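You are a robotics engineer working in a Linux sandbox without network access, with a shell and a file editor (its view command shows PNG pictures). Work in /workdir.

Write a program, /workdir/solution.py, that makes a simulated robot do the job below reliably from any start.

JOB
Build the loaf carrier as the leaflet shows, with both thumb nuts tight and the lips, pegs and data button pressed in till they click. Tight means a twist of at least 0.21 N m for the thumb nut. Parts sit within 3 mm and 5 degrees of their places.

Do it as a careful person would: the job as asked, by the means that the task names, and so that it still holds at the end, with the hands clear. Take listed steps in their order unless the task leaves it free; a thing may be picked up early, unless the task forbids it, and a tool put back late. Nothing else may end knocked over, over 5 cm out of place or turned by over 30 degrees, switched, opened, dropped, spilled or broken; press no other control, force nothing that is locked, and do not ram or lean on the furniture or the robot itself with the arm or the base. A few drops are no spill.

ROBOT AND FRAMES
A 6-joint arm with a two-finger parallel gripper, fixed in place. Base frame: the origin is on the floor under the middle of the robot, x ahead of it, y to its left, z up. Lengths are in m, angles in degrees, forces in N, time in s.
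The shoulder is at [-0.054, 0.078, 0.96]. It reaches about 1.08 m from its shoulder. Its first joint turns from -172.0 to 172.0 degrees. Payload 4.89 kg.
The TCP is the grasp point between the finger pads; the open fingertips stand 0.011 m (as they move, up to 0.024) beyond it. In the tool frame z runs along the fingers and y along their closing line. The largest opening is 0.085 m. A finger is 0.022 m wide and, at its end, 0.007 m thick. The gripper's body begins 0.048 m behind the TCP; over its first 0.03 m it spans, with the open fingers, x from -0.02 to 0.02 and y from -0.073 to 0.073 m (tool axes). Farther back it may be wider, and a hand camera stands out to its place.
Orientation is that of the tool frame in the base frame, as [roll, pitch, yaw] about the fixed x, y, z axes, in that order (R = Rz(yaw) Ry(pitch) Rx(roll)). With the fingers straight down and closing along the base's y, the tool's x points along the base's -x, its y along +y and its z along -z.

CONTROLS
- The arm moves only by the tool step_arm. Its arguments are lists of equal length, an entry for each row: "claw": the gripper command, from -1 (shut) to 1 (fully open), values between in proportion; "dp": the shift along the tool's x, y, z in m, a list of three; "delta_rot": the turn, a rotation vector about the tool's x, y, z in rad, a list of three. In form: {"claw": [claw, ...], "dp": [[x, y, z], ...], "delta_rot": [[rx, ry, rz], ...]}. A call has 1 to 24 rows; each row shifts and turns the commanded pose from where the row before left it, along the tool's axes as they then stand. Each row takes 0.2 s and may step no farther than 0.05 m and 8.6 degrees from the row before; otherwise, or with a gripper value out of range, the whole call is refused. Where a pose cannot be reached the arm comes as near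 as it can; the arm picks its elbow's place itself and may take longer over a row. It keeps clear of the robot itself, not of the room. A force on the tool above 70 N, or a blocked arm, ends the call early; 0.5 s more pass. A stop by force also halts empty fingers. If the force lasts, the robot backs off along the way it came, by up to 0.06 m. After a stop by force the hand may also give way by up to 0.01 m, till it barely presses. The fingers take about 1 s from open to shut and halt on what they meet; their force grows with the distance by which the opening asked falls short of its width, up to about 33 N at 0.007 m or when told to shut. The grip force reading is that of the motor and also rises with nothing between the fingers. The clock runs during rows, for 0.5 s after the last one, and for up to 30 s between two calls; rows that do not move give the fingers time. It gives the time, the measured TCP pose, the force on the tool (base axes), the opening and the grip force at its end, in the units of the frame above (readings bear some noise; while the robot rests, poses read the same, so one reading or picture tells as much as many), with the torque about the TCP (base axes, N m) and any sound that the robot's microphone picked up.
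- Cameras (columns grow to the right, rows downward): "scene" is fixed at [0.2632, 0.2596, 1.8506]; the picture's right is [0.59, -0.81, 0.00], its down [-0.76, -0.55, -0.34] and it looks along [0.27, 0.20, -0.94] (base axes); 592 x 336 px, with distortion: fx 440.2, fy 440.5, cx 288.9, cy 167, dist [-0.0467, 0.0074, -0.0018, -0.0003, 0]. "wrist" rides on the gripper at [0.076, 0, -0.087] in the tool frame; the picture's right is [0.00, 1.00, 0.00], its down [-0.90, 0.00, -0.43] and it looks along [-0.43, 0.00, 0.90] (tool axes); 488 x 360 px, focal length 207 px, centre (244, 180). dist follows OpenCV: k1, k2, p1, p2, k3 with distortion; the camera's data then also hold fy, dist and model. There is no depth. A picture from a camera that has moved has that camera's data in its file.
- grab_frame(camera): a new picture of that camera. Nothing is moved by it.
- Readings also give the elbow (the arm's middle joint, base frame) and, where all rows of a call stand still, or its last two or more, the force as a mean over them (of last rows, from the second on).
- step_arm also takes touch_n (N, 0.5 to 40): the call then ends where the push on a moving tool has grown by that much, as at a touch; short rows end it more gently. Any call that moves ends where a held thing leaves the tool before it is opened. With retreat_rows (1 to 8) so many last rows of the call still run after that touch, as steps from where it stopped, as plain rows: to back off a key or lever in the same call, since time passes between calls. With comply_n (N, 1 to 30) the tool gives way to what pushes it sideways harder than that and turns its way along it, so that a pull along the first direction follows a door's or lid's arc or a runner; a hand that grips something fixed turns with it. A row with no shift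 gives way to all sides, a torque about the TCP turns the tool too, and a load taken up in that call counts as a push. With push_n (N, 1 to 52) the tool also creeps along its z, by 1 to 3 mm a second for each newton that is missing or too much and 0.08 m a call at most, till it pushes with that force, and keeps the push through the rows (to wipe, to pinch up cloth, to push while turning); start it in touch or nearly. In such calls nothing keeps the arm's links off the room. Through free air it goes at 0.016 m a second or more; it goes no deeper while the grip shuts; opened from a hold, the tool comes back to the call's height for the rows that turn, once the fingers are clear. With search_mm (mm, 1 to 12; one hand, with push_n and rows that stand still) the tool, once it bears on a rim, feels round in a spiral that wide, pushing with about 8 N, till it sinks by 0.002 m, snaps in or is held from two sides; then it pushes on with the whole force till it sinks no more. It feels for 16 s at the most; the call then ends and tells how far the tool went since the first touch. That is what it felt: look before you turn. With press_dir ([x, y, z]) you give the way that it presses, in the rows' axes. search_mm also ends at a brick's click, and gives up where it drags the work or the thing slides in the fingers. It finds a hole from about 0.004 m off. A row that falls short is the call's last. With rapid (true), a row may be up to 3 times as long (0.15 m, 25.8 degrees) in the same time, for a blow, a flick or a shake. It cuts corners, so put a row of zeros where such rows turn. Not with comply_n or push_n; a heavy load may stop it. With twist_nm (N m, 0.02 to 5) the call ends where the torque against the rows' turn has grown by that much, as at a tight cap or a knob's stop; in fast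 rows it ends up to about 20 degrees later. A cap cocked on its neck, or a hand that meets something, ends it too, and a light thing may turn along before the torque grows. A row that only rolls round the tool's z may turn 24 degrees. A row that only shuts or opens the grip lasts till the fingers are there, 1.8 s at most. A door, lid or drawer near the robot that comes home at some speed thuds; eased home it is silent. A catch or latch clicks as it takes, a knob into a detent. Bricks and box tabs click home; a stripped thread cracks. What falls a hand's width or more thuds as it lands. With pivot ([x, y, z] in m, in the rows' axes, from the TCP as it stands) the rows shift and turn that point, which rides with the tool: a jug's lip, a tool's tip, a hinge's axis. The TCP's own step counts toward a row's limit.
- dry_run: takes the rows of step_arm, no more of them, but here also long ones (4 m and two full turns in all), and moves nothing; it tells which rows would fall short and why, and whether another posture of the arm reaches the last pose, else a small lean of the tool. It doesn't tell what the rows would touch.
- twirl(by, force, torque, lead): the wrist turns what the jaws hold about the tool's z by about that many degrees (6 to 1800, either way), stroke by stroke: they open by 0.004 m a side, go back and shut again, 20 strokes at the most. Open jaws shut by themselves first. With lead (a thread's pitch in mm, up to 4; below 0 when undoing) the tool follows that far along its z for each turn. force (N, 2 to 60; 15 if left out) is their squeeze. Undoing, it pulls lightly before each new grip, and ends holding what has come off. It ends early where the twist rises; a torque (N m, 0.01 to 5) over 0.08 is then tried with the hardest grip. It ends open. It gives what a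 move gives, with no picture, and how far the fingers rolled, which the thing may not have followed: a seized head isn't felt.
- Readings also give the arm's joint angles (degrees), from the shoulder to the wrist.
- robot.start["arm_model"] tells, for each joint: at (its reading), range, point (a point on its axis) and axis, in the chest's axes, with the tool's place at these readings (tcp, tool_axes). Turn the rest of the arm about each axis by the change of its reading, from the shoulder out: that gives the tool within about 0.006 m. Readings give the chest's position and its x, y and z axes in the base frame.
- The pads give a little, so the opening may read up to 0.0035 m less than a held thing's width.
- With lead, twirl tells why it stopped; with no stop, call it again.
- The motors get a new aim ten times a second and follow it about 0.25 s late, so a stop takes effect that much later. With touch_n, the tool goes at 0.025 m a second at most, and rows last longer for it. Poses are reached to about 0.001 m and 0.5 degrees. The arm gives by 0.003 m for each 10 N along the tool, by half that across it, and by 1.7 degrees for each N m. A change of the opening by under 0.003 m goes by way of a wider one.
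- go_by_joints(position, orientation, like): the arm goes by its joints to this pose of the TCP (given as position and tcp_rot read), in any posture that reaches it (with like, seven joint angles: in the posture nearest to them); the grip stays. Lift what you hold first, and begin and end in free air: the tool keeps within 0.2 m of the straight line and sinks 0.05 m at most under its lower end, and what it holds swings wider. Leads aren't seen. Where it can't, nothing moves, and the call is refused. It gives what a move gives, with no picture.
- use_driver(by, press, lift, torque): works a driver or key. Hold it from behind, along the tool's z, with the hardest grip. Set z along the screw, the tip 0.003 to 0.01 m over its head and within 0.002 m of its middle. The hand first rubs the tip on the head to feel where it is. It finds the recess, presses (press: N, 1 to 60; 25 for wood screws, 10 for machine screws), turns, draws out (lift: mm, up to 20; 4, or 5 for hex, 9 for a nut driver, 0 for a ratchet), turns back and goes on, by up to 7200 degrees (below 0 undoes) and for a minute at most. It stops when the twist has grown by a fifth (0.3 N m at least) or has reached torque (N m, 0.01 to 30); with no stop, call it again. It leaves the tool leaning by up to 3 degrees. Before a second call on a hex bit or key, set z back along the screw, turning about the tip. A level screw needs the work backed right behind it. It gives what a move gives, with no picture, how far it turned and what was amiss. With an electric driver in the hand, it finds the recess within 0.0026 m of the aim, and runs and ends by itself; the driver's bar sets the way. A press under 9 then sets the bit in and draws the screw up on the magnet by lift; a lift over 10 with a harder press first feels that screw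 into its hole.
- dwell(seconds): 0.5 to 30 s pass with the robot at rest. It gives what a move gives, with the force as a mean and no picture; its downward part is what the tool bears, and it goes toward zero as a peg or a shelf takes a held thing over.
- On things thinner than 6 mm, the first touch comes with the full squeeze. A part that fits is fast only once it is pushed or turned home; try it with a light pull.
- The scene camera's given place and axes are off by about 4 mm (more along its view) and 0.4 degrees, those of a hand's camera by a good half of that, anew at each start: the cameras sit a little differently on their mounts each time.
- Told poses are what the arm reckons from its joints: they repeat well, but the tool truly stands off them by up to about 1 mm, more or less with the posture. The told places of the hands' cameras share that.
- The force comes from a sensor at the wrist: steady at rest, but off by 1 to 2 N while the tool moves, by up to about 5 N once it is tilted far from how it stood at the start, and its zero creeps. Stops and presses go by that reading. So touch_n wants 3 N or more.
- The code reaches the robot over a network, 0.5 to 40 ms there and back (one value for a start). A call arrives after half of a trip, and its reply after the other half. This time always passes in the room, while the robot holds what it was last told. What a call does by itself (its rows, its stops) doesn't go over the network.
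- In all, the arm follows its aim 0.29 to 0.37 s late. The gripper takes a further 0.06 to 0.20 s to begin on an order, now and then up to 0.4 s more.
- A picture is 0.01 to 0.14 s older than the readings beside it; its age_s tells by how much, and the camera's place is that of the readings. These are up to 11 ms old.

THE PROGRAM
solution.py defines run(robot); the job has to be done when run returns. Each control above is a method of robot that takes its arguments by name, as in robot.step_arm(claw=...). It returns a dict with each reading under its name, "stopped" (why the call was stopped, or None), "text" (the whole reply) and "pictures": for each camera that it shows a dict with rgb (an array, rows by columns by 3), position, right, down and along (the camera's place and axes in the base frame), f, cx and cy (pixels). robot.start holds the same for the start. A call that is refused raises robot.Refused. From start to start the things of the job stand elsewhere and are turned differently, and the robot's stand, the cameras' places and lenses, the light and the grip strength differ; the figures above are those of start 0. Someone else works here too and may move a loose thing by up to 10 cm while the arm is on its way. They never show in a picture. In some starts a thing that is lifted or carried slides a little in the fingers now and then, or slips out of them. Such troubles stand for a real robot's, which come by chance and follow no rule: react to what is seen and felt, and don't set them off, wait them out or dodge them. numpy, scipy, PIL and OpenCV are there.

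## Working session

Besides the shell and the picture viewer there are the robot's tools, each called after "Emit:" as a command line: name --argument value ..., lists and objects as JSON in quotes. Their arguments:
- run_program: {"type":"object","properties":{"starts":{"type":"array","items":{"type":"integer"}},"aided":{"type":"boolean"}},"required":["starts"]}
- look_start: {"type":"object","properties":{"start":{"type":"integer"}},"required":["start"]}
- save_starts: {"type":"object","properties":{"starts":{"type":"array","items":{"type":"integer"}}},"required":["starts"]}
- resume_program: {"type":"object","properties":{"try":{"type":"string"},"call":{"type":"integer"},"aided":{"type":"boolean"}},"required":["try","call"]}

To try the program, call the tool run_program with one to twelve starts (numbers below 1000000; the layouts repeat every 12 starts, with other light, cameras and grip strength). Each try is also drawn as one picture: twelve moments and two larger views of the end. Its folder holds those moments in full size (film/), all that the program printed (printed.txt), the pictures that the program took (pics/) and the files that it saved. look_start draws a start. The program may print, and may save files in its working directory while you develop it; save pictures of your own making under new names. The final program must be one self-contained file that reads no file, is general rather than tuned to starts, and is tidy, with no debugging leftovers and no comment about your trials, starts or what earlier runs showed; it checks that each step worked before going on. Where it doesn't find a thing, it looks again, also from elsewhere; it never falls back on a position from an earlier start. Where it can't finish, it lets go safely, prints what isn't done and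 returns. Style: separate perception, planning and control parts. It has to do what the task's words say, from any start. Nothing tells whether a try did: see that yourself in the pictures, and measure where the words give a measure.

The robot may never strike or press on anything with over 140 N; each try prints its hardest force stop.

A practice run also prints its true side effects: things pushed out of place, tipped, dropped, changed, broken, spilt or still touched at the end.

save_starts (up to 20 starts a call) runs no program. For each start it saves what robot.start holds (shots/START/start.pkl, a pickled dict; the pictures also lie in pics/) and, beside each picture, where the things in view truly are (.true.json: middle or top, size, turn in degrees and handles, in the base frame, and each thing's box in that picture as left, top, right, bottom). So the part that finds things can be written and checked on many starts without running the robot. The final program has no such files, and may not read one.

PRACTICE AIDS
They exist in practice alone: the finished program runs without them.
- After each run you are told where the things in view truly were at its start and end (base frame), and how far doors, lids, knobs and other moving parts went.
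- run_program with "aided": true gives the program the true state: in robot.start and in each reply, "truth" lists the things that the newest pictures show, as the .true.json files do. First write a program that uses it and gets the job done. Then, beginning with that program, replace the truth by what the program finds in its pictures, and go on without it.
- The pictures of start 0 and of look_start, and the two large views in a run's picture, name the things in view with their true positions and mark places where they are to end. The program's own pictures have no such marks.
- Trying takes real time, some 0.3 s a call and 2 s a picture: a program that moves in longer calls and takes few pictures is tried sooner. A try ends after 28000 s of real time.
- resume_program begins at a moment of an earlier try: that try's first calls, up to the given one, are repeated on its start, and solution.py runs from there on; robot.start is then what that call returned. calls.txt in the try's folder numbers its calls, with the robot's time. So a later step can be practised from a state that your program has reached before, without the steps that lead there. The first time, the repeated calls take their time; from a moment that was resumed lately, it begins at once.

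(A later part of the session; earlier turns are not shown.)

```bash
cd /workdir && cat src/30_fit.py
```

```text
# ======================================================================
# Perception, part 1: pictures and the fitting of shapes to them
# ======================================================================

class Thing:
    """A thing in the room. While it is held, `grip` is its pose in the tool frame."""

    def __init__(self, kind, T, state='loose', shape=None):
        self.kind, self.T, self.state = kind, T, state
        self.shape = shape or SHAPES[kind]
        self.grip = None
        self.place = None           # its place on the floor, once it is mounted
        self.support = 0.0          # share of its visible edges that the last fit found

    @property
    def p(self):
        return self.T[:3, 3]

    @property
    def middle(self):
        points = self.shape.points
        return apply(self.T, (points.min(axis=0) + points.max(axis=0)) / 2)

    def pose_in(self, view):
        return self.T if self.grip is None else view.tool @ self.grip

    def solids(self, view=None):
        return self.shape.solids.moved(self.T if view is None else self.pose_in(view))


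class Mount:
    """How the hand's camera truly sits, relative to its told pose."""

    def __init__(self):
        self.error = np.eye(4)


class View:
    """One picture of the hand's camera with the tool's pose and opening."""

    def __init__(self, picture, tool, opening, mount):
        axes = np.stack([picture[k] for k in ('right', 'down', 'along')], 1)
        self.told = pose(picture['position'], Rotation.from_matrix(axes).as_matrix())
        self.tool, self.opening, self.mount = tool, round(float(opening), 4), mount
        self.f, self.centre = picture['f'], np.array([picture['cx'], picture['cy']]) - PIXEL_ORIGIN
        self.rgb = np.ascontiguousarray(picture['rgb'][:, :, :3])
        self.size = np.array(self.rgb.shape[1::-1])
        self._slopes = self._hand = self.colours = None

    @property
    def camera(self):
        return self.told @ self.mount.error

    @property
    def eye(self):
        return self.camera[:3, 3]

    def project(self, points):
        """Pixel coordinates and depth."""
        q = apply(inverse(self.camera), points)
        depth = np.maximum(q[..., 2], 1e-3)
        return self.centre + self.f * q[..., :2] / depth[..., None], q[..., 2]

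    def rays(self, pixels):
        xy = (np.asarray(pixels, float) - self.centre) / self.f
        return np.concatenate([xy, np.ones_like(xy[..., :1])], -1) @ self.camera[:3, :3].T

    def on_level(self, pixels, z):
        d = self.rays(pixels)
        return self.eye + d * ((z - self.eye[2]) / np.minimum(d[..., 2], -1e-3))[..., None]

    def inside(self, pixels, depth, border=4):
        return (depth > 0.02) & ((pixels > border) & (pixels < self.size - 1 - border)).all(axis=-1)

    def hand(self):
        """The hand's solids in the base frame."""
        return Solids.join([finger_solids(self.opening), PALM]).moved(self.tool)

    def hand_mask(self):
        """The pixels that the hand covers, with a rim."""
        if self._hand is None:
            self._hand = self.cover(self.hand().grown(0.002))
        return self._hand

    def cover(self, solids):
        """The pixels that some solids cover."""
        mask = np.zeros(self.rgb.shape[:2], np.uint8)
        a = np.arange(12) * np.pi / 6
        ring = np.stack([np.cos(a), np.sin(a)], 1)
        drum = np.array([(x, y, z) for x, y in ring for z in (-1, 1)])
        cube = np.array(list(itertools.product((-1, 1), repeat=3)))
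        for T, half, is_round in zip(solids.frames, solids.halves, solids.rounds):
            pixels, depth = self.project(apply(T, half * (drum if is_round else cube)))
            if (depth > 0.004).sum() >= 3:
                hull = cv2.convexHull(np.round(pixels[depth > 0.004].clip(-9000, 9000) * 4)
                                      .astype(np.int32))
                cv2.fillConvexPoly(mask, hull, 1, shift=2)
        return mask > 0

    def slopes(self, pixels, normals):
        """The colour's slope across and along edges with the given normals."""
        if self._slopes is None:
            image = self.rgb.astype(np.float32)
            self._slopes = [ndimage.gaussian_filter(image, (0.8, 0.8, 0), order=order)
                            for order in ((0, 1, 0), (1, 0, 0))]
        gx, gy = (sample(g, pixels, cv2.INTER_CUBIC) for g in self._slopes)
        nx, ny = normals[..., :1], normals[..., 1:]
        return gx * nx + gy * ny, gy * nx - gx * ny

    def forget(self):
        self._slopes = None


PIXEL_ORIGIN = 0.5


def sample(image, pixels, method=cv2.INTER_LINEAR):
    shape = pixels.shape[:-1]
    flat = pixels.reshape(-1, 2).astype(np.float32)
    count = len(flat)
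    flat = np.concatenate([flat, np.zeros((-count % 256 or (0 if count else 256), 2), np.float32)])
    out = cv2.remap(image, flat.reshape(-1, 256, 2), None, method)
    return out.reshape((-1,) + image.shape[2:])[:count].reshape(shape + image.shape[2:])


class Edges:
    """The edge points of one thing that one view should show."""

    def __init__(self, thing, view, others):
        self.thing, self.view = thing, view
        T, eye = thing.pose_in(view), view.eye
        local, tangents, inward = thing.shape.outline(apply(inverse(T), eye))
        points = apply(T, local)
        pixels, depth = view.project(points)
        keep = np.flatnonzero(view.inside(pixels, depth))
        if len(keep):
            nearer = points[keep] + 0.0012 * unit(eye - points[keep])
            blockers = [thing.solids(view).grown(-0.0002)]
            blockers += [o.solids(view).grown(0.0003) for o in others if o is not thing]
            if thing.kind != 'pads':
                blockers.append(view.hand().grown(0.0012))
            keep = keep[~Solids.join(blockers).hide(eye, nearer)]
        points, pixels = points[keep], pixels[keep]
        along = view.project(points + 1e-4 * tangents[keep] @ T[:3, :3].T)[0] - pixels
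        self.normals = unit(along)[:, ::-1] * (1, -1)
        into = view.project(points + 1e-4 * inward[keep] @ T[:3, :3].T)[0] - pixels
        self.dark_side = np.sign((into * self.normals).sum(axis=1)) * inward[keep].any(axis=1)
        self.local = local[keep]
        self.weight = self._distinctness(pixels)

    def _distinctness(self, pixels):
        """Edges with a parallel one close beside them blur together and count little."""
        weight = np.ones(len(pixels))
        if len(pixels) > 1:
            i, j = cKDTree(pixels).query_pairs(5.0, output_type='ndarray').T
            across = np.abs(((pixels[i] - pixels[j]) * self.normals[i]).sum(axis=1))
            parallel = np.abs((self.normals[i] * self.normals[j]).sum(axis=1)) > 0.97
            close = parallel & (across > 0.5) & (across < 2.8)
            close &= (self.dark_side[i] == 0) | (self.dark_side[j] == 0)
            weight[i[close]] = weight[j[close]] = 0.15
        return weight

    def __len__(self):
        return len(self.local)

    def strength(self, pixels):
        """Edge strength at pixels (..., point, 2), zero where the edge runs another way."""
        across, along = self.view.slopes(pixels, self.normals)
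        size = np.sqrt((across ** 2).mean(axis=-1))
        wrong = self.dark_side * across.mean(axis=-1) > 0
        return np.where(wrong | (np.sqrt((along ** 2).mean(axis=-1)) > 0.9 * size), 0, size)

    def scores(self, poses):
        """For each pose of the thing, how many of the points lie on edges of the picture."""
        points = self.local @ poses[:, :3, :3].transpose(0, 2, 1) + poses[:, None, :3, 3]
        s = self.strength(self.view.project(points)[0])
        return (np.maximum(s - 0.8, 0) / (s + 2.5)) @ self.weight

    def match(self, radius):
        """Looks along each normal for the picture's edge."""
        pixels = self.view.project(apply(self.thing.pose_in(self.view), self.local))[0]
        steps = np.arange(-radius - 0.5, radius + 0.51, 0.5)
        s = self.strength(pixels + steps[:, None, None] * self.normals)
        peak = (s[1:-1] >= s[:-2]) & (s[1:-1] > s[2:]) & (s[1:-1] > 1.5)
        merit = peak * np.sqrt(s[1:-1]) * np.exp(-(steps[1:-1, None] / radius) ** 2)
        k, n = merit.argmax(axis=0) + 1, np.arange(len(self))
        a, b, c = s[k - 1, n], s[k, n], s[k + 1, n]
        offset = steps[k] + 0.25 * np.clip((a - c) / np.minimum(a - 2 * b + c, -1e-6), -1, 1)
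        self.target = pixels + offset[:, None] * self.normals
        self.found = merit.max(axis=0) > 0
        self.trust = self.found * self.weight * np.minimum(b / 8, 1) ** 2
        self.offset = offset

    def equations(self):
        """Residuals (pixels) and their slopes by the thing's pose and by the camera's."""
        view, T = self.view, self.thing.pose_in(self.view)
        points = apply(T, self.local)
        q = apply(inverse(view.camera), points)
        xy = q[:, :2] / q[:, 2:]
        residual = ((view.centre + view.f * xy - self.target) * self.normals).sum(axis=1)
        d = np.column_stack([self.normals, -(self.normals * xy).sum(axis=1)]) * view.f / q[:, 2:]
        d_local = d @ view.camera[:3, :3].T @ T[:3, :3]
        return (residual, np.hstack([d_local, np.cross(self.local, d_local)]),
                -np.hstack([d, np.cross(q, d)]))


def nudged(T, step):
    return T @ pose(step[:3], Rotation.from_rotvec(step[3:]).as_matrix())


def difference(T0, T):
    D = inverse(T0) @ T
    return np.r_[D[:3, 3], Rotation.from_matrix(D[:3, :3]).as_rotvec()]


def freedom(shift, angle, axes=None, pivot=(0, 0, 0)):
    """Prior information on a pose: how far (m, degrees) it may move along and about
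    some axes through a pivot, both given in the thing's own frame."""
    sigma = np.r_[np.broadcast_to(shift, 3), np.radians(np.broadcast_to(angle, 3))]
    A = np.eye(3) if axes is None else np.asarray(axes).T
    to_axes = np.block([[A, -A @ np.cross(np.eye(3), pivot)], [np.zeros((3, 3)), A]])
    scaled = to_axes / np.maximum(sigma, 1e-6)[:, None]
    return scaled.T @ scaled


def on_bench(thing, shift=0.02, spin=20.0, rise=0.0, tilt=0.0):
    """Prior for a thing that can slide and spin on a level surface."""
    return freedom((shift, shift, rise), (tilt, tilt, spin), axes=thing.T[:3, :3].T,
                   pivot=apply(inverse(thing.T), thing.middle))


EDGE_NOISE = 0.8        # pixels; generous, as neighbouring points err alike


def fit(priors, views, others=(), radii=(5, 3, 2, 1.5), mount=None):
    """Moves the things in `priors` till their edges lie on those in the views.
    With `mount` the camera's seat is fitted too. Sets each thing's `support` and `seen`."""
    things = list(priors)
    slot = {t: slice(6 * i, 6 * i + 6) for i, t in enumerate(things)}
    n = 6 * len(things) + 6
    seat = slice(n - 6, n)
    state = lambda t: t.T if t.grip is None else t.grip
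    first = {t: state(t) for t in things}
    everything = list(dict.fromkeys([*others, *things]))
    for round_, radius in enumerate(radii):
        if round_ % 2 == 0:
            edges = [Edges(t, v, everything) for v in views for t in things
                     if t.kind != 'pads' or t.view is v]
            edges = [e for e in edges if len(e)]
        for e in edges:
            e.match(radius)
        for _ in range(3):
            H, g = np.zeros((n, n)), np.zeros(n)
            for t in things:
                H[slot[t], slot[t]] = priors[t]
                g[slot[t]] = priors[t] @ difference(first[t], state(t))
            H[seat, seat] = freedom(0.003, 0.4) if mount else np.eye(6)
            if mount:
                g[seat] = H[seat, seat] @ difference(np.eye(4), mount.error)
            for e in edges:
                residual, by_thing, by_camera = e.equations()
                w = e.trust / (1 + (residual / (0.3 * radius)) ** 2) / EDGE_NOISE ** 2
                J = np.hstack([by_thing, by_camera * bool(mount)])
                index = np.r_[slot[e.thing], seat]
                H[np.ix_(index, index)] += J.T @ (w[:, None] * J)
                g[index] += J.T @ (w * residual)
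            step = -np.linalg.solve(H, g)
            for t in things:
                if t.grip is None:
                    t.T = nudged(t.T, step[slot[t]])
                else:
                    t.grip = nudged(t.grip, step[slot[t]])
            if mount:
                mount.error = nudged(mount.error, step[seat])
    spread = np.linalg.inv(H)
    for t in things:
        own = [e for e in edges if e.thing is t]
        t.seen = sum(e.weight.sum() for e in own)
        hits = sum((e.weight * e.found * (np.abs(e.equations()[0]) < 0.9)).sum() for e in own)
        t.support = hits / max(t.seen, 1.0)
        t.spread = spread[slot[t], slot[t]]
    return edges




def grid(*spans):
    """All combinations of offsets, from (reach, step) for each of the six coordinates."""
    ticks = [np.arange(-round(reach / step), round(reach / step) + 1) * step if reach else [0.0]
             for reach, step in spans]
    return np.array(list(itertools.product(*ticks)))


def motions(offsets, pivot):
    """Rigid motions about a pivot, from rows of shifts (m) and rotation vectors (degrees)."""
    M = np.tile(np.eye(4), (len(offsets), 1, 1))
    M[:, :3, :3] = Rotation.from_rotvec(np.radians(offsets[:, 3:])).as_matrix()
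    M[:, :3, 3] = pivot + offsets[:, :3] - M[:, :3, :3] @ pivot
    return M


def sweep(thing, views, others, moves, penalty=0.0):
    """Tries all the moves on a thing (in the tool frame if it is held) and keeps the best."""
    total, count = np.zeros(len(moves)), 0.0
    for view in views:
        edges = Edges(thing, view, others)
        if len(edges):
            poses = moves @ thing.T if thing.grip is None else view.tool @ moves @ thing.grip
            total += np.concatenate([edges.scores(part) for part in
                                     np.array_split(poses, len(poses) * len(edges) // 200000 + 1)])
            count += edges.weight.sum()
    best = np.argmax(total - penalty)
    if thing.grip is None:
        thing.T = moves[best] @ thing.T
    else:
        thing.grip = moves[best] @ thing.grip
    return total[best] / max(count, 1.0)
```

```bash
cd /workdir && cat src/50_reach.py src/60_grasps.py src/70_arm.py
```

```text
# ======================================================================
# Planning, part 1: what the arm can reach and where it can pass
# ======================================================================

class Chain:
    """Closed-form kinematics of the arm, in the elbow-up posture that it starts in."""

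    ELBOW_FOLD = 150.0      # folded further, or with the wrist nearer the column than ...
    COLUMN_ROOM = 0.13      # ... this, the arm meets itself

    def __init__(self, start):
        model = start['arm_model']
        real = [i for i, axis in enumerate(model['axis']) if any(axis)]
        points, axes = np.array(model['point'])[real], unit(np.array(model['axis'])[real])
        across = lambda d: np.linalg.norm(d - (d @ axes[1]) * axes[1])
        self.base = points[0] + start['chest position']
        self.upper, self.fore = across(points[2] - points[1]), across(points[3] - points[2])
        self.offset = (points[4] - points[0]) @ axes[1]
        self.wrist = (points[4] - points[5]) @ axes[4]
        self.hand = (model['tcp'] - points[4]) @ axes[5]
        limits = np.array(model['range'])[real] + (4.0, -4.0)
        limits[2, 1], limits[4] = self.ELBOW_FOLD, (20.0, 160.0)
        self.limits = np.radians(limits)

    @staticmethod
    def _plane(q1):
        """The unit vectors along and across the arm's plane."""
        c, s = np.cos(q1), np.sin(q1)
        return np.stack([c, s, 0 * c], -1), np.stack([-s, c, 0 * c], -1)

    def joints(self, poses):
        """Joint angles for tool poses, and the reach to spare (negative: not reachable)."""
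        poses = np.reshape(poses, (-1, 4, 4))
        dot = lambda a, b: (a * b).sum(axis=1)
        x, z = poses[:, :3, 0], poses[:, :3, 2]
        centre = poses[:, :3, 3] - self.hand * z - self.base
        radius = np.maximum(np.hypot(centre[:, 0], centre[:, 1]), self.offset)
        q1 = np.arctan2(centre[:, 1], centre[:, 0]) - np.arcsin(self.offset / radius)
        u, v = self._plane(q1)
        n = unit(np.cross(z, v))
        out, up = dot(centre - self.wrist * n, u), (centre - self.wrist * n)[:, 2]
        far = np.hypot(out, up)
        q3 = np.arccos(np.clip((far ** 2 - self.upper ** 2 - self.fore ** 2)
                               / (2 * self.upper * self.fore), -1, 1))
        q2 = np.arctan2(out, up) - np.arctan2(self.fore * np.sin(q3),
                                              self.upper + self.fore * np.cos(q3))
        q4 = wrap(q2 + q3 - np.arctan2(dot(n, u), n[:, 2]), 2 * np.pi) + np.pi / 2
        q5 = np.arccos(np.clip(dot(z, v), -1, 1))
        q6 = np.arctan2(-dot(x, np.cross(z, n)), -dot(x, n))
        q = np.stack([q1, q2, q3, q4, q5, q6], 1)
        inside = (q > self.limits[:, 0]) & (q < self.limits[:, 1])
        inside[:, 2] = q3 < self.limits[2, 1]
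        fine = inside.all(axis=1) & (out > self.COLUMN_ROOM)
        return q, np.where(fine, self.upper + self.fore - far, -1.0)

    def spare(self, poses):
        return self.joints(poses)[1]

    def _links(self, q):
        u, v = self._plane(q[:, 0])
        way = lambda a: np.sin(a)[:, None] * u + np.cos(a)[:, None] * Z
        pitch = q[:, 1] + q[:, 2] - q[:, 3] + np.pi / 2
        elbow = self.base + self.upper * way(q[:, 1])
        end = elbow + self.fore * way(q[:, 1] + q[:, 2])
        z = np.sin(q[:, 4:5]) * way(pitch + np.pi / 2) + np.cos(q[:, 4:5]) * v
        return elbow, end, v, way(pitch), z

    def poses(self, q):
        _, end, v, n, z = self._links(q)
        x = -np.cos(q[:, 5:]) * n - np.sin(q[:, 5:]) * np.cross(z, n)
        T = np.tile(np.eye(4), (len(q), 1, 1))
        T[:, :3, :3] = np.stack([x, np.cross(z, x), z], 2)
        T[:, :3, 3] = end + self.offset * v + self.wrist * n + self.hand * z
        return T

    BALL = 0.052

    def balls(self, q):
        """Centres of balls that cover the forearm and the wrist."""
        elbow, end, v, n, z = self._links(q)
        centre = end + self.offset * v + self.wrist * n
        chain = [elbow + s * (end - elbow) for s in np.linspace(0.3, 1, 7)]
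        chain += [end + s * v for s in (-0.02, 0.05, 0.1, 0.15)]
        chain += [centre + s * n for s in (-0.125, -0.05, 0.02)]
        chain += [centre + s * z for s in (-0.025, 0.03, 0.07)]
        return np.stack(chain, 1)


class Cloud:
    """Points on a moving body, in bundles so that the far ones are dismissed at once."""

    def __init__(self, points, cell=0.025):
        self.points = points
        self.label = np.unique(np.floor(points / cell), axis=0, return_inverse=True)[1].ravel()
        count = np.bincount(self.label)
        self.centres = np.stack([np.bincount(self.label, c) / count for c in points.T], 1)
        self.radii = np.zeros(len(count))
        np.maximum.at(self.radii, self.label,
                      np.linalg.norm(points - self.centres[self.label], axis=1))
        self.middle = points.mean(axis=0)
        self.size = np.linalg.norm(points - self.middle, axis=1).max()

    def clearance(self, T, solids, enough):
        """The least distance to the solids with the body at T, capped at `enough`."""
        solids = solids.near(apply(T, self.middle), self.size + enough)
        close = solids.distances(apply(T, self.centres)) - self.radii < enough
        if not close.any():
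            return enough
        points = apply(T, self.points[close.any(axis=0)[self.label]])
        return min(enough, solids.subset(close.any(axis=1)).distance(points).min())


@lru_cache(maxsize=64)
def _hand_cloud(opening):
    fingers = finger_solids(opening)
    slim = fingers.frames[:, 2, 3] > fingertip_z(opening) - 0.03
    return Cloud(np.vstack([fingers.subset(slim).skin(0.004), fingers.subset(~slim).skin(0.007),
                            PALM.skin(0.009), CAMERA_BODY.skin(0.007)]))


def hand_cloud(opening):
    return _hand_cloud(round(float(opening), 3))


@lru_cache(maxsize=None)
def part_cloud(kind):
    return Cloud(SHAPES[kind].solids.skin(0.005))


BENCH = Shape().block((-1, -2, BENCH_Z - 0.5), (2, 2, BENCH_Z)).solids
LEAST_SPARE = 0.004


class Space:
    """The free space for the hand, with a given opening and load, among some things."""

    def __init__(self, chain, things, opening, load=None):
        self.chain, self.hand, self.load = chain, hand_cloud(opening), load
        self.solids = Solids.join([BENCH] + [t.solids() for t in things if t is not load])

    def clearance(self, tool, enough, with_load=True):
        q, spare = self.chain.joints(tool)
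        if spare[0] < 0:
            return -1.0
        arm = self.solids.distance(self.chain.balls(q)[0]).min() - self.chain.BALL
        least = min(arm, self.hand.clearance(tool, self.solids, enough))
        if self.load is not None and with_load:
            cloud = part_cloud(self.load.kind)
            least = min(least, cloud.clearance(tool @ self.load.grip, self.solids, enough))
        return least

    def passes(self, path, wanted):
        order = np.argsort(np.arange(len(path)) % 4, kind='stable')
        return all(self.clearance(path[i], wanted + 1e-4) >= wanted for i in order)

    @staticmethod
    def line(start, goal, step=0.008):
        distance, angle = gap(start, goal)
        count = int(max(distance / step, angle / 3, 1)) + 1
        return [blend(start, goal, s) for s in np.linspace(0, 1, count + 1)[1:]]

    def arc(self, start, goal):
        """The way on which all joints turn evenly."""
        (a, b), _ = self.chain.joints([start, goal])
        count = int(max(np.abs(b - a) @ (0.8, 0.6, 0.5, 0.3, 0.3, 0.2) / 0.012,
                        np.degrees(np.abs(b - a).max()) / 3)) + 2
        return list(self.chain.poses(a + np.linspace(0, 1, count + 1)[1:-1, None] * (b - a))) + [goal]

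    def raised(self, tool, level):
        """The pose lifted to a level, and drawn in or out as far as the arm's reach asks."""
        inward = unit((self.chain.base - tool[:3, 3]) * (1, 1, 0))
        for by in itertools.chain(np.arange(0, 0.3, 0.01), np.arange(0, -0.2, -0.02)):
            T = shifted(tool, (level - tool[2, 3]) * Z + by * inward)
            if self.chain.spare(T)[0] > min(0.012, self.chain.spare(tool)[0]) - 1e-6:
                return T
        return None

    def route(self, start, goal):
        """Poses from start to goal: up, across and down again. None if there is no way."""
        near_ends = [min(0.005, self.clearance(T, 0.006) - 0.001) for T in (start, goal)]
        distance, angle = gap(start, goal)
        if distance < 0.07 and angle < 40 and self.passes(self.line(start, goal), min(near_ends)):
            return self.line(start, goal)
        for wanted, rise in itertools.product((0.03, 0.012), np.arange(0, 0.3, 0.035)):
            level = max(start[2, 3], goal[2, 3]) + rise
            a, b = self.raised(start, level), self.raised(goal, level)
            if a is None or b is None:
                continue
            up, across, down = self.line(start, a), self.arc(a, b), self.line(b, goal)
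            if (self.passes([a] + across, wanted) and self.passes(up, near_ends[0])
                    and self.passes(down, near_ends[1])):
                return up + across + down
        return None


def facing(yaw, lean=0.0):
    """The tool's orientation with the fingers down and leaning toward `yaw`;
    the camera rides on the opposite side."""
    return turn(Z, yaw) @ turn(Y, -lean) @ np.diag([-1.0, 1.0, -1.0])


# ======================================================================
# Planning, part 2: how to hold a part and where to put it
# ======================================================================

ROUND = ('rod', 'nut', 'peg', 'button')
ENTRY = {'lip': PIN_HEIGHT, 'divider': 0.011, 'end plate': TIE_TOP, 'rod': TIP_LENGTH,
         'rail': TIE_TOP - RAIL_Z, 'nut': TIE_TOP - RAIL_TOP, 'peg': 0.007, 'button': 0.007}
BACK_OFF = 0.045        # the straight way along the fingers to and from a part
PULL_OUT = 0.018        # the straight lift that frees a part from its rack
HOVER = 0.02            # height of the last look over the entry

Hold = namedtuple('Hold', 'cost tool width lean')
Pick = namedtuple('Pick', 'cost tool opening spin')


def _holds(anchors, closings, width, bites, lean_cost):
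    """Tool poses in a part's frame. The pads close on an anchor and reach past it by a bite."""
    leans = [0] + [k * a for a in (7, 15, 25, 35, 45, 55, 70, 90, 120, 135, 150) for k in (1, -1)]
    holds = []
    for (anchor, cost), y, lean, bite in itertools.product(anchors, closings, leans + [180], bites):
        z = turn(y, lean) @ -Z
        tcp = np.array(anchor) - z * (fingertip_z(width) - bite)
        cost += lean_cost * abs(lean) + 300 * (bites[0] - bite)
        holds.append(Hold(cost, pose(tcp, np.stack([np.cross(y, z), y, z], 1)), width, abs(lean)))
    return holds


HOLDS = {kind: sorted(holds, key=lambda h: h.cost) for kind, holds in {
    'lip': _holds([((0, y, 0.009), 100 * abs(y)) for y in (0, -0.015, 0.015, -0.03, 0.03)],
                  [X], 0.014, (0.006, 0.003, 0.0), 0.05),
    'divider': _holds([((0, 0, 0.056), 0), ((-0.024, 0, 0.05), 1), ((0.024, 0, 0.05), 1)],
                      [Y], 0.01, (0.012, 0.006), 0.02),
    'end plate': _holds([((0.009, 0, 0.096), 0), ((-0.004, 0, 0.098), 0.4), ((0.045, 0, 0.098), 1.5),
                         ((-0.046, 0, 0.056), 3), ((-0.053, 0, 0.063), 5)],
                        [Y, -Y], 0.016, (0.016, 0.011, 0.006), 0.015),
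    'rod': _holds([((0, 0, 0.098), 0), ((0, 0, 0.07), 2)], [Y], 0.012, (0.014, 0.005, 0.0), 0.05),
    'rail': _holds([((0, y, 0.004), 100 * abs(y)) for y in (0, -0.02, 0.02)],
                   [X], 0.04, (0.008, 0.004, 0.002), 0.1),
    'nut': _holds([((0, 0, 0.012), 0)], [Y], 0.032, (0.006, 0.003, 0.0), 0.05),
    'peg': _holds([((0, 0, 0.0205), 0)], [Y], 0.02, (0.0175, 0.008, 0.004, 0.001), 0.05),
    'button': _holds([((0, 0, 0.009), 0)], [Y], 0.024, (0.006, 0.003, 0.0), 0.05),
}.items()}


def symmetries(kind):
    """The motions, in a part's frame, that leave it as it is."""
    spins = range(0, 360, 15) if kind in ROUND else (0,) if kind == 'end plate' else (0, 180)
    return [pose(R=turn(Z, a)) for a in spins]


def tilt(T):
    return angle_between(T[:3, 2], Z)


def backed(tool, by=BACK_OFF):
    return shifted(tool, -by * tool[:3, 2])


def aligned(grip, hold):
    """A part's pose in the tool frame once the closing pads have squared and centred it."""
    anchor = apply(hold.tool, (0, 0, 0.015))
    R = rotation_between(grip[:3, :3] @ hold.tool[:3, 1], Y) @ grip[:3, :3]
    return pose(apply(grip, anchor) * (1, 0, 1) - R @ anchor, R)


class Planner:
    """Chooses grasps and places among the things as they are believed to stand."""

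    def __init__(self, chain, things):
        self.chain, self.things = chain, things

    def space(self, opening, load=None, without=()):
        return Space(self.chain, [t for t in self.things if t not in without], opening, load)

    def _strain(self, tools):
        """A cost for poses near the end of the arm's reach; infinite beyond it."""
        spare = self.chain.spare(np.array(tools)).reshape(np.shape(tools)[:-2]).min(axis=-1)
        return np.where(spare > LEAST_SPARE, 150 * np.maximum(0.02 - spare, 0), np.inf)

    @staticmethod
    def _tightness(space, tool, way):
        """A cost for little room round the hand at a pose and on its way; infinite for none."""
        if space.clearance(tool, 0.001, False) < 0.001:
            return np.inf
        least = 0.008
        for T in [shifted(tool, 0.005 * Z)] + way:
            least = space.clearance(T, least, False)
            if least < 0.0012:
                return np.inf
        return 5 * (1 - least / 0.008) ** 2

    def pick(self, thing, hold, bound=np.inf, skews=(0,)):
        """The best way to come at a thing for a given hold, or None."""
        options = [(turned(thing.T @ S @ hold.tool, Z, skew,
                           apply(thing.T @ S @ hold.tool, (0, 0, 0.015))), skew, S)
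                   for S in symmetries(thing.kind) for skew in skews]
        options = [o for o in options if o[0][2, 2] < -0.3]
        if not options:
            return None
        costs = self._strain([[T, backed(T), shifted(T, PULL_OUT * Z)] for T, *_ in options])
        costs += [0.25 * abs(skew) + 0.3 * (1 + T[2, 2]) + 3 * abs(T[2, 1]) + self._awkwardness(T)
                  for T, skew, _ in options]
        best, own = None, thing.solids()
        spaces = [(margin, self.space(hold.width + 2 * margin, without=[thing]))
                  for margin in (0.016, 0.011, 0.008, 0.005, 0.003)
                  if hold.width + 2 * margin < FULL_OPENING]
        shut = self.space(hold.width, without=[thing])
        for i in np.argsort(costs):
            tool, skew, spin = options[i]
            if costs[i] >= bound:
                break
            if shut.clearance(tool, 0.001) < 0.001:
                continue
            way = [backed(tool, by) for by in (0.015, 0.03, BACK_OFF)]
            for margin, space in spaces:
                if margin > 0.008 and not skew:
                    continue
                room = min(space.hand.clearance(T, own, 0.008) for T in (tool, way[0]))
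                cost = costs[i] + 3 * (1 - room / 0.008) ** 2 if room > 0.002 else np.inf
                if cost < bound:
                    cost += self._tightness(space, tool, way)
                if cost < bound and shut.clearance(shifted(tool, PULL_OUT * Z), 0.001) >= 0.001:
                    bound, best = cost, Pick(cost, tool, hold.width + 2 * margin, spin)
        return best

    def _awkwardness(self, tool):
        """A small cost that keeps the last joint near the middle of its range."""
        return 0.1 * abs(self.chain.joints(tool)[0][0, 5])

    def place(self, thing, grip, width, goals, entry, bound=np.inf):
        """The best of some goal poses for a thing held with a grip: (cost, goal), or None."""
        options = [goal @ S for goal in goals for S in symmetries(thing.kind)]
        options = [(G, G @ inverse(grip)) for G in options]
        options = [(G, T) for G, T in options if T[2, 2] < -0.3]
        if not options:
            return None
        costs = self._strain([[T, backed(T), shifted(T, (entry + HOVER) * Z)] for _, T in options])
        costs += [self._awkwardness(T) for _, T in options]
        space, best = self.space(width + 2 * RELEASE, without=[thing]), None
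        shut = self.space(width, without=[thing])
        for i in np.argsort(costs):
            goal, tool = options[i]
            if costs[i] >= bound:
                break
            if shut.clearance(tool, 0.001) < 0.001:
                continue
            way = [backed(tool, by) for by in (0.02, BACK_OFF)]
            way += [shifted(tool, h * Z) for h in np.arange(entry + HOVER, 0.01, -0.03)]
            cost = costs[i] + self._tightness(space, tool, way)
            if cost < bound:
                bound, best = cost, (cost, goal)
        return best

    def transfer(self, thing, goals, entry, max_lean=180, skews=(0,)):
        """The best pick from which a thing can go to one of the goals: (pick, hold), or None."""
        best, bound = None, np.inf
        for hold in HOLDS[thing.kind]:
            if hold.cost >= bound - 0.3:
                break
            if hold.lean <= max_lean:
                pick = self.pick(thing, hold, bound - hold.cost, skews)
                place = pick and self.place(thing, inverse(hold.tool), hold.width, goals, entry,
                                            bound - hold.cost - pick.cost)
                if place:
                    best, bound = (pick, hold), hold.cost + pick.cost + place[0]
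        return best


RELEASE = 0.004         # how far each finger opens to let go


# ======================================================================
# Control, part 1: the arm
# ======================================================================

class Trouble(Exception):
    """A step has not gone as planned."""


class Arm:
    """Turns poses into rows, and keeps track of the pose that the arm has been told."""

    def __init__(self, robot):
        self.robot = robot
        self.heard = []
        self._read(robot.start)
        self.aim = self.tool
        self.claw = -1.0 if self.squeeze > 8 else self._claw(self.opening)

    @staticmethod
    def _claw(opening):
        return float(np.clip(2 * opening / FULL_OPENING - 1, -1, 1))

    def _read(self, reply):
        R = Rotation.from_euler('xyz', reply['tcp_rot'], degrees=True).as_matrix()
        self.tool = pose(reply['position'], R)
        self.force = np.array(reply.get('mean force', reply['force']), float)
        self.torque = np.array(reply['torque'], float)
        self.opening, self.squeeze = reply['width'], reply['grip_force']
        self.text = reply['text']
        self.stop = reply['stopped'] or ('out of reach' if 'out of reach' in self.text else None)
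        self.reply = reply
        return self.stop

    def _rows(self, poses):
        shifts, turns, last = [], [], self.aim
        for T in poses:
            step = difference(last, T)
            shifts.append(step[:3].tolist())
            turns.append(step[3:].tolist())
            last = T
        return {'claw': [self.claw] * len(poses), 'dp': shifts, 'delta_rot': turns}

    def _thinned(self, path, stride):
        """As few poses of a dense path as the rows allow, with a gentle start and end."""
        rows, last = [], self.aim
        for i, T in enumerate(path):
            to_go = gap(T, path[-1])[0]
            limit = min(stride, 0.012 * (len(rows) + 1), 0.012 + 0.5 * to_go)
            ahead = gap(last, path[i + 1]) if i + 1 < len(path) else (np.inf, np.inf)
            if ahead[0] > limit or ahead[1] > 8.4:
                rows.append(T)
                last = T
        return rows

    def run(self, poses, **options):
        """Runs one row per pose. Returns why the arm stopped early, or None."""
        for i in range(0, len(poses), 24):
            chunk = poses[i:i + 24]
            if self._read(self.robot.step_arm(**self._rows(chunk), **options)):
                self.aim = self.tool
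                return self.stop
            self.aim = chunk[-1]
        if 'push_n' in options or 'comply_n' in options:
            self.aim = self.tool
        return None

    def follow(self, path, stride=0.045, rest=2, **options):
        rows = self._thinned(path, stride)
        return self.run(rows + rows[-1:] * rest, **options)

    def straight(self, goal, step=0.01, rest=0, **options):
        distance, angle = gap(self.aim, goal)
        count = int(max(distance / step, angle / 6)) + 1
        rows = [blend(self.aim, goal, s) for s in np.linspace(0, 1, count + 1)[1:]]
        return self.run(rows + rows[-1:] * rest, **options)

    def still(self, rows=2, **options):
        return self.run([self.aim] * rows, **options)

    def settle(self, goal, within=0.0003, degrees=0.2, tries=4):
        """Corrects the aim till the measured pose is at the goal; the joints stick a little."""
        for _ in range(tries):
            distance, angle = gap(self.tool, goal)
            if distance < within and angle < degrees:
                break
            self.straight(nudged(self.aim, 0.8 * difference(self.tool, goal)), rest=2)

    def set_opening(self, opening):
        self.claw = self._claw(opening)
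        self.still(1)

    def shut(self):
        self.claw = -1.0
        self.still(1)
```

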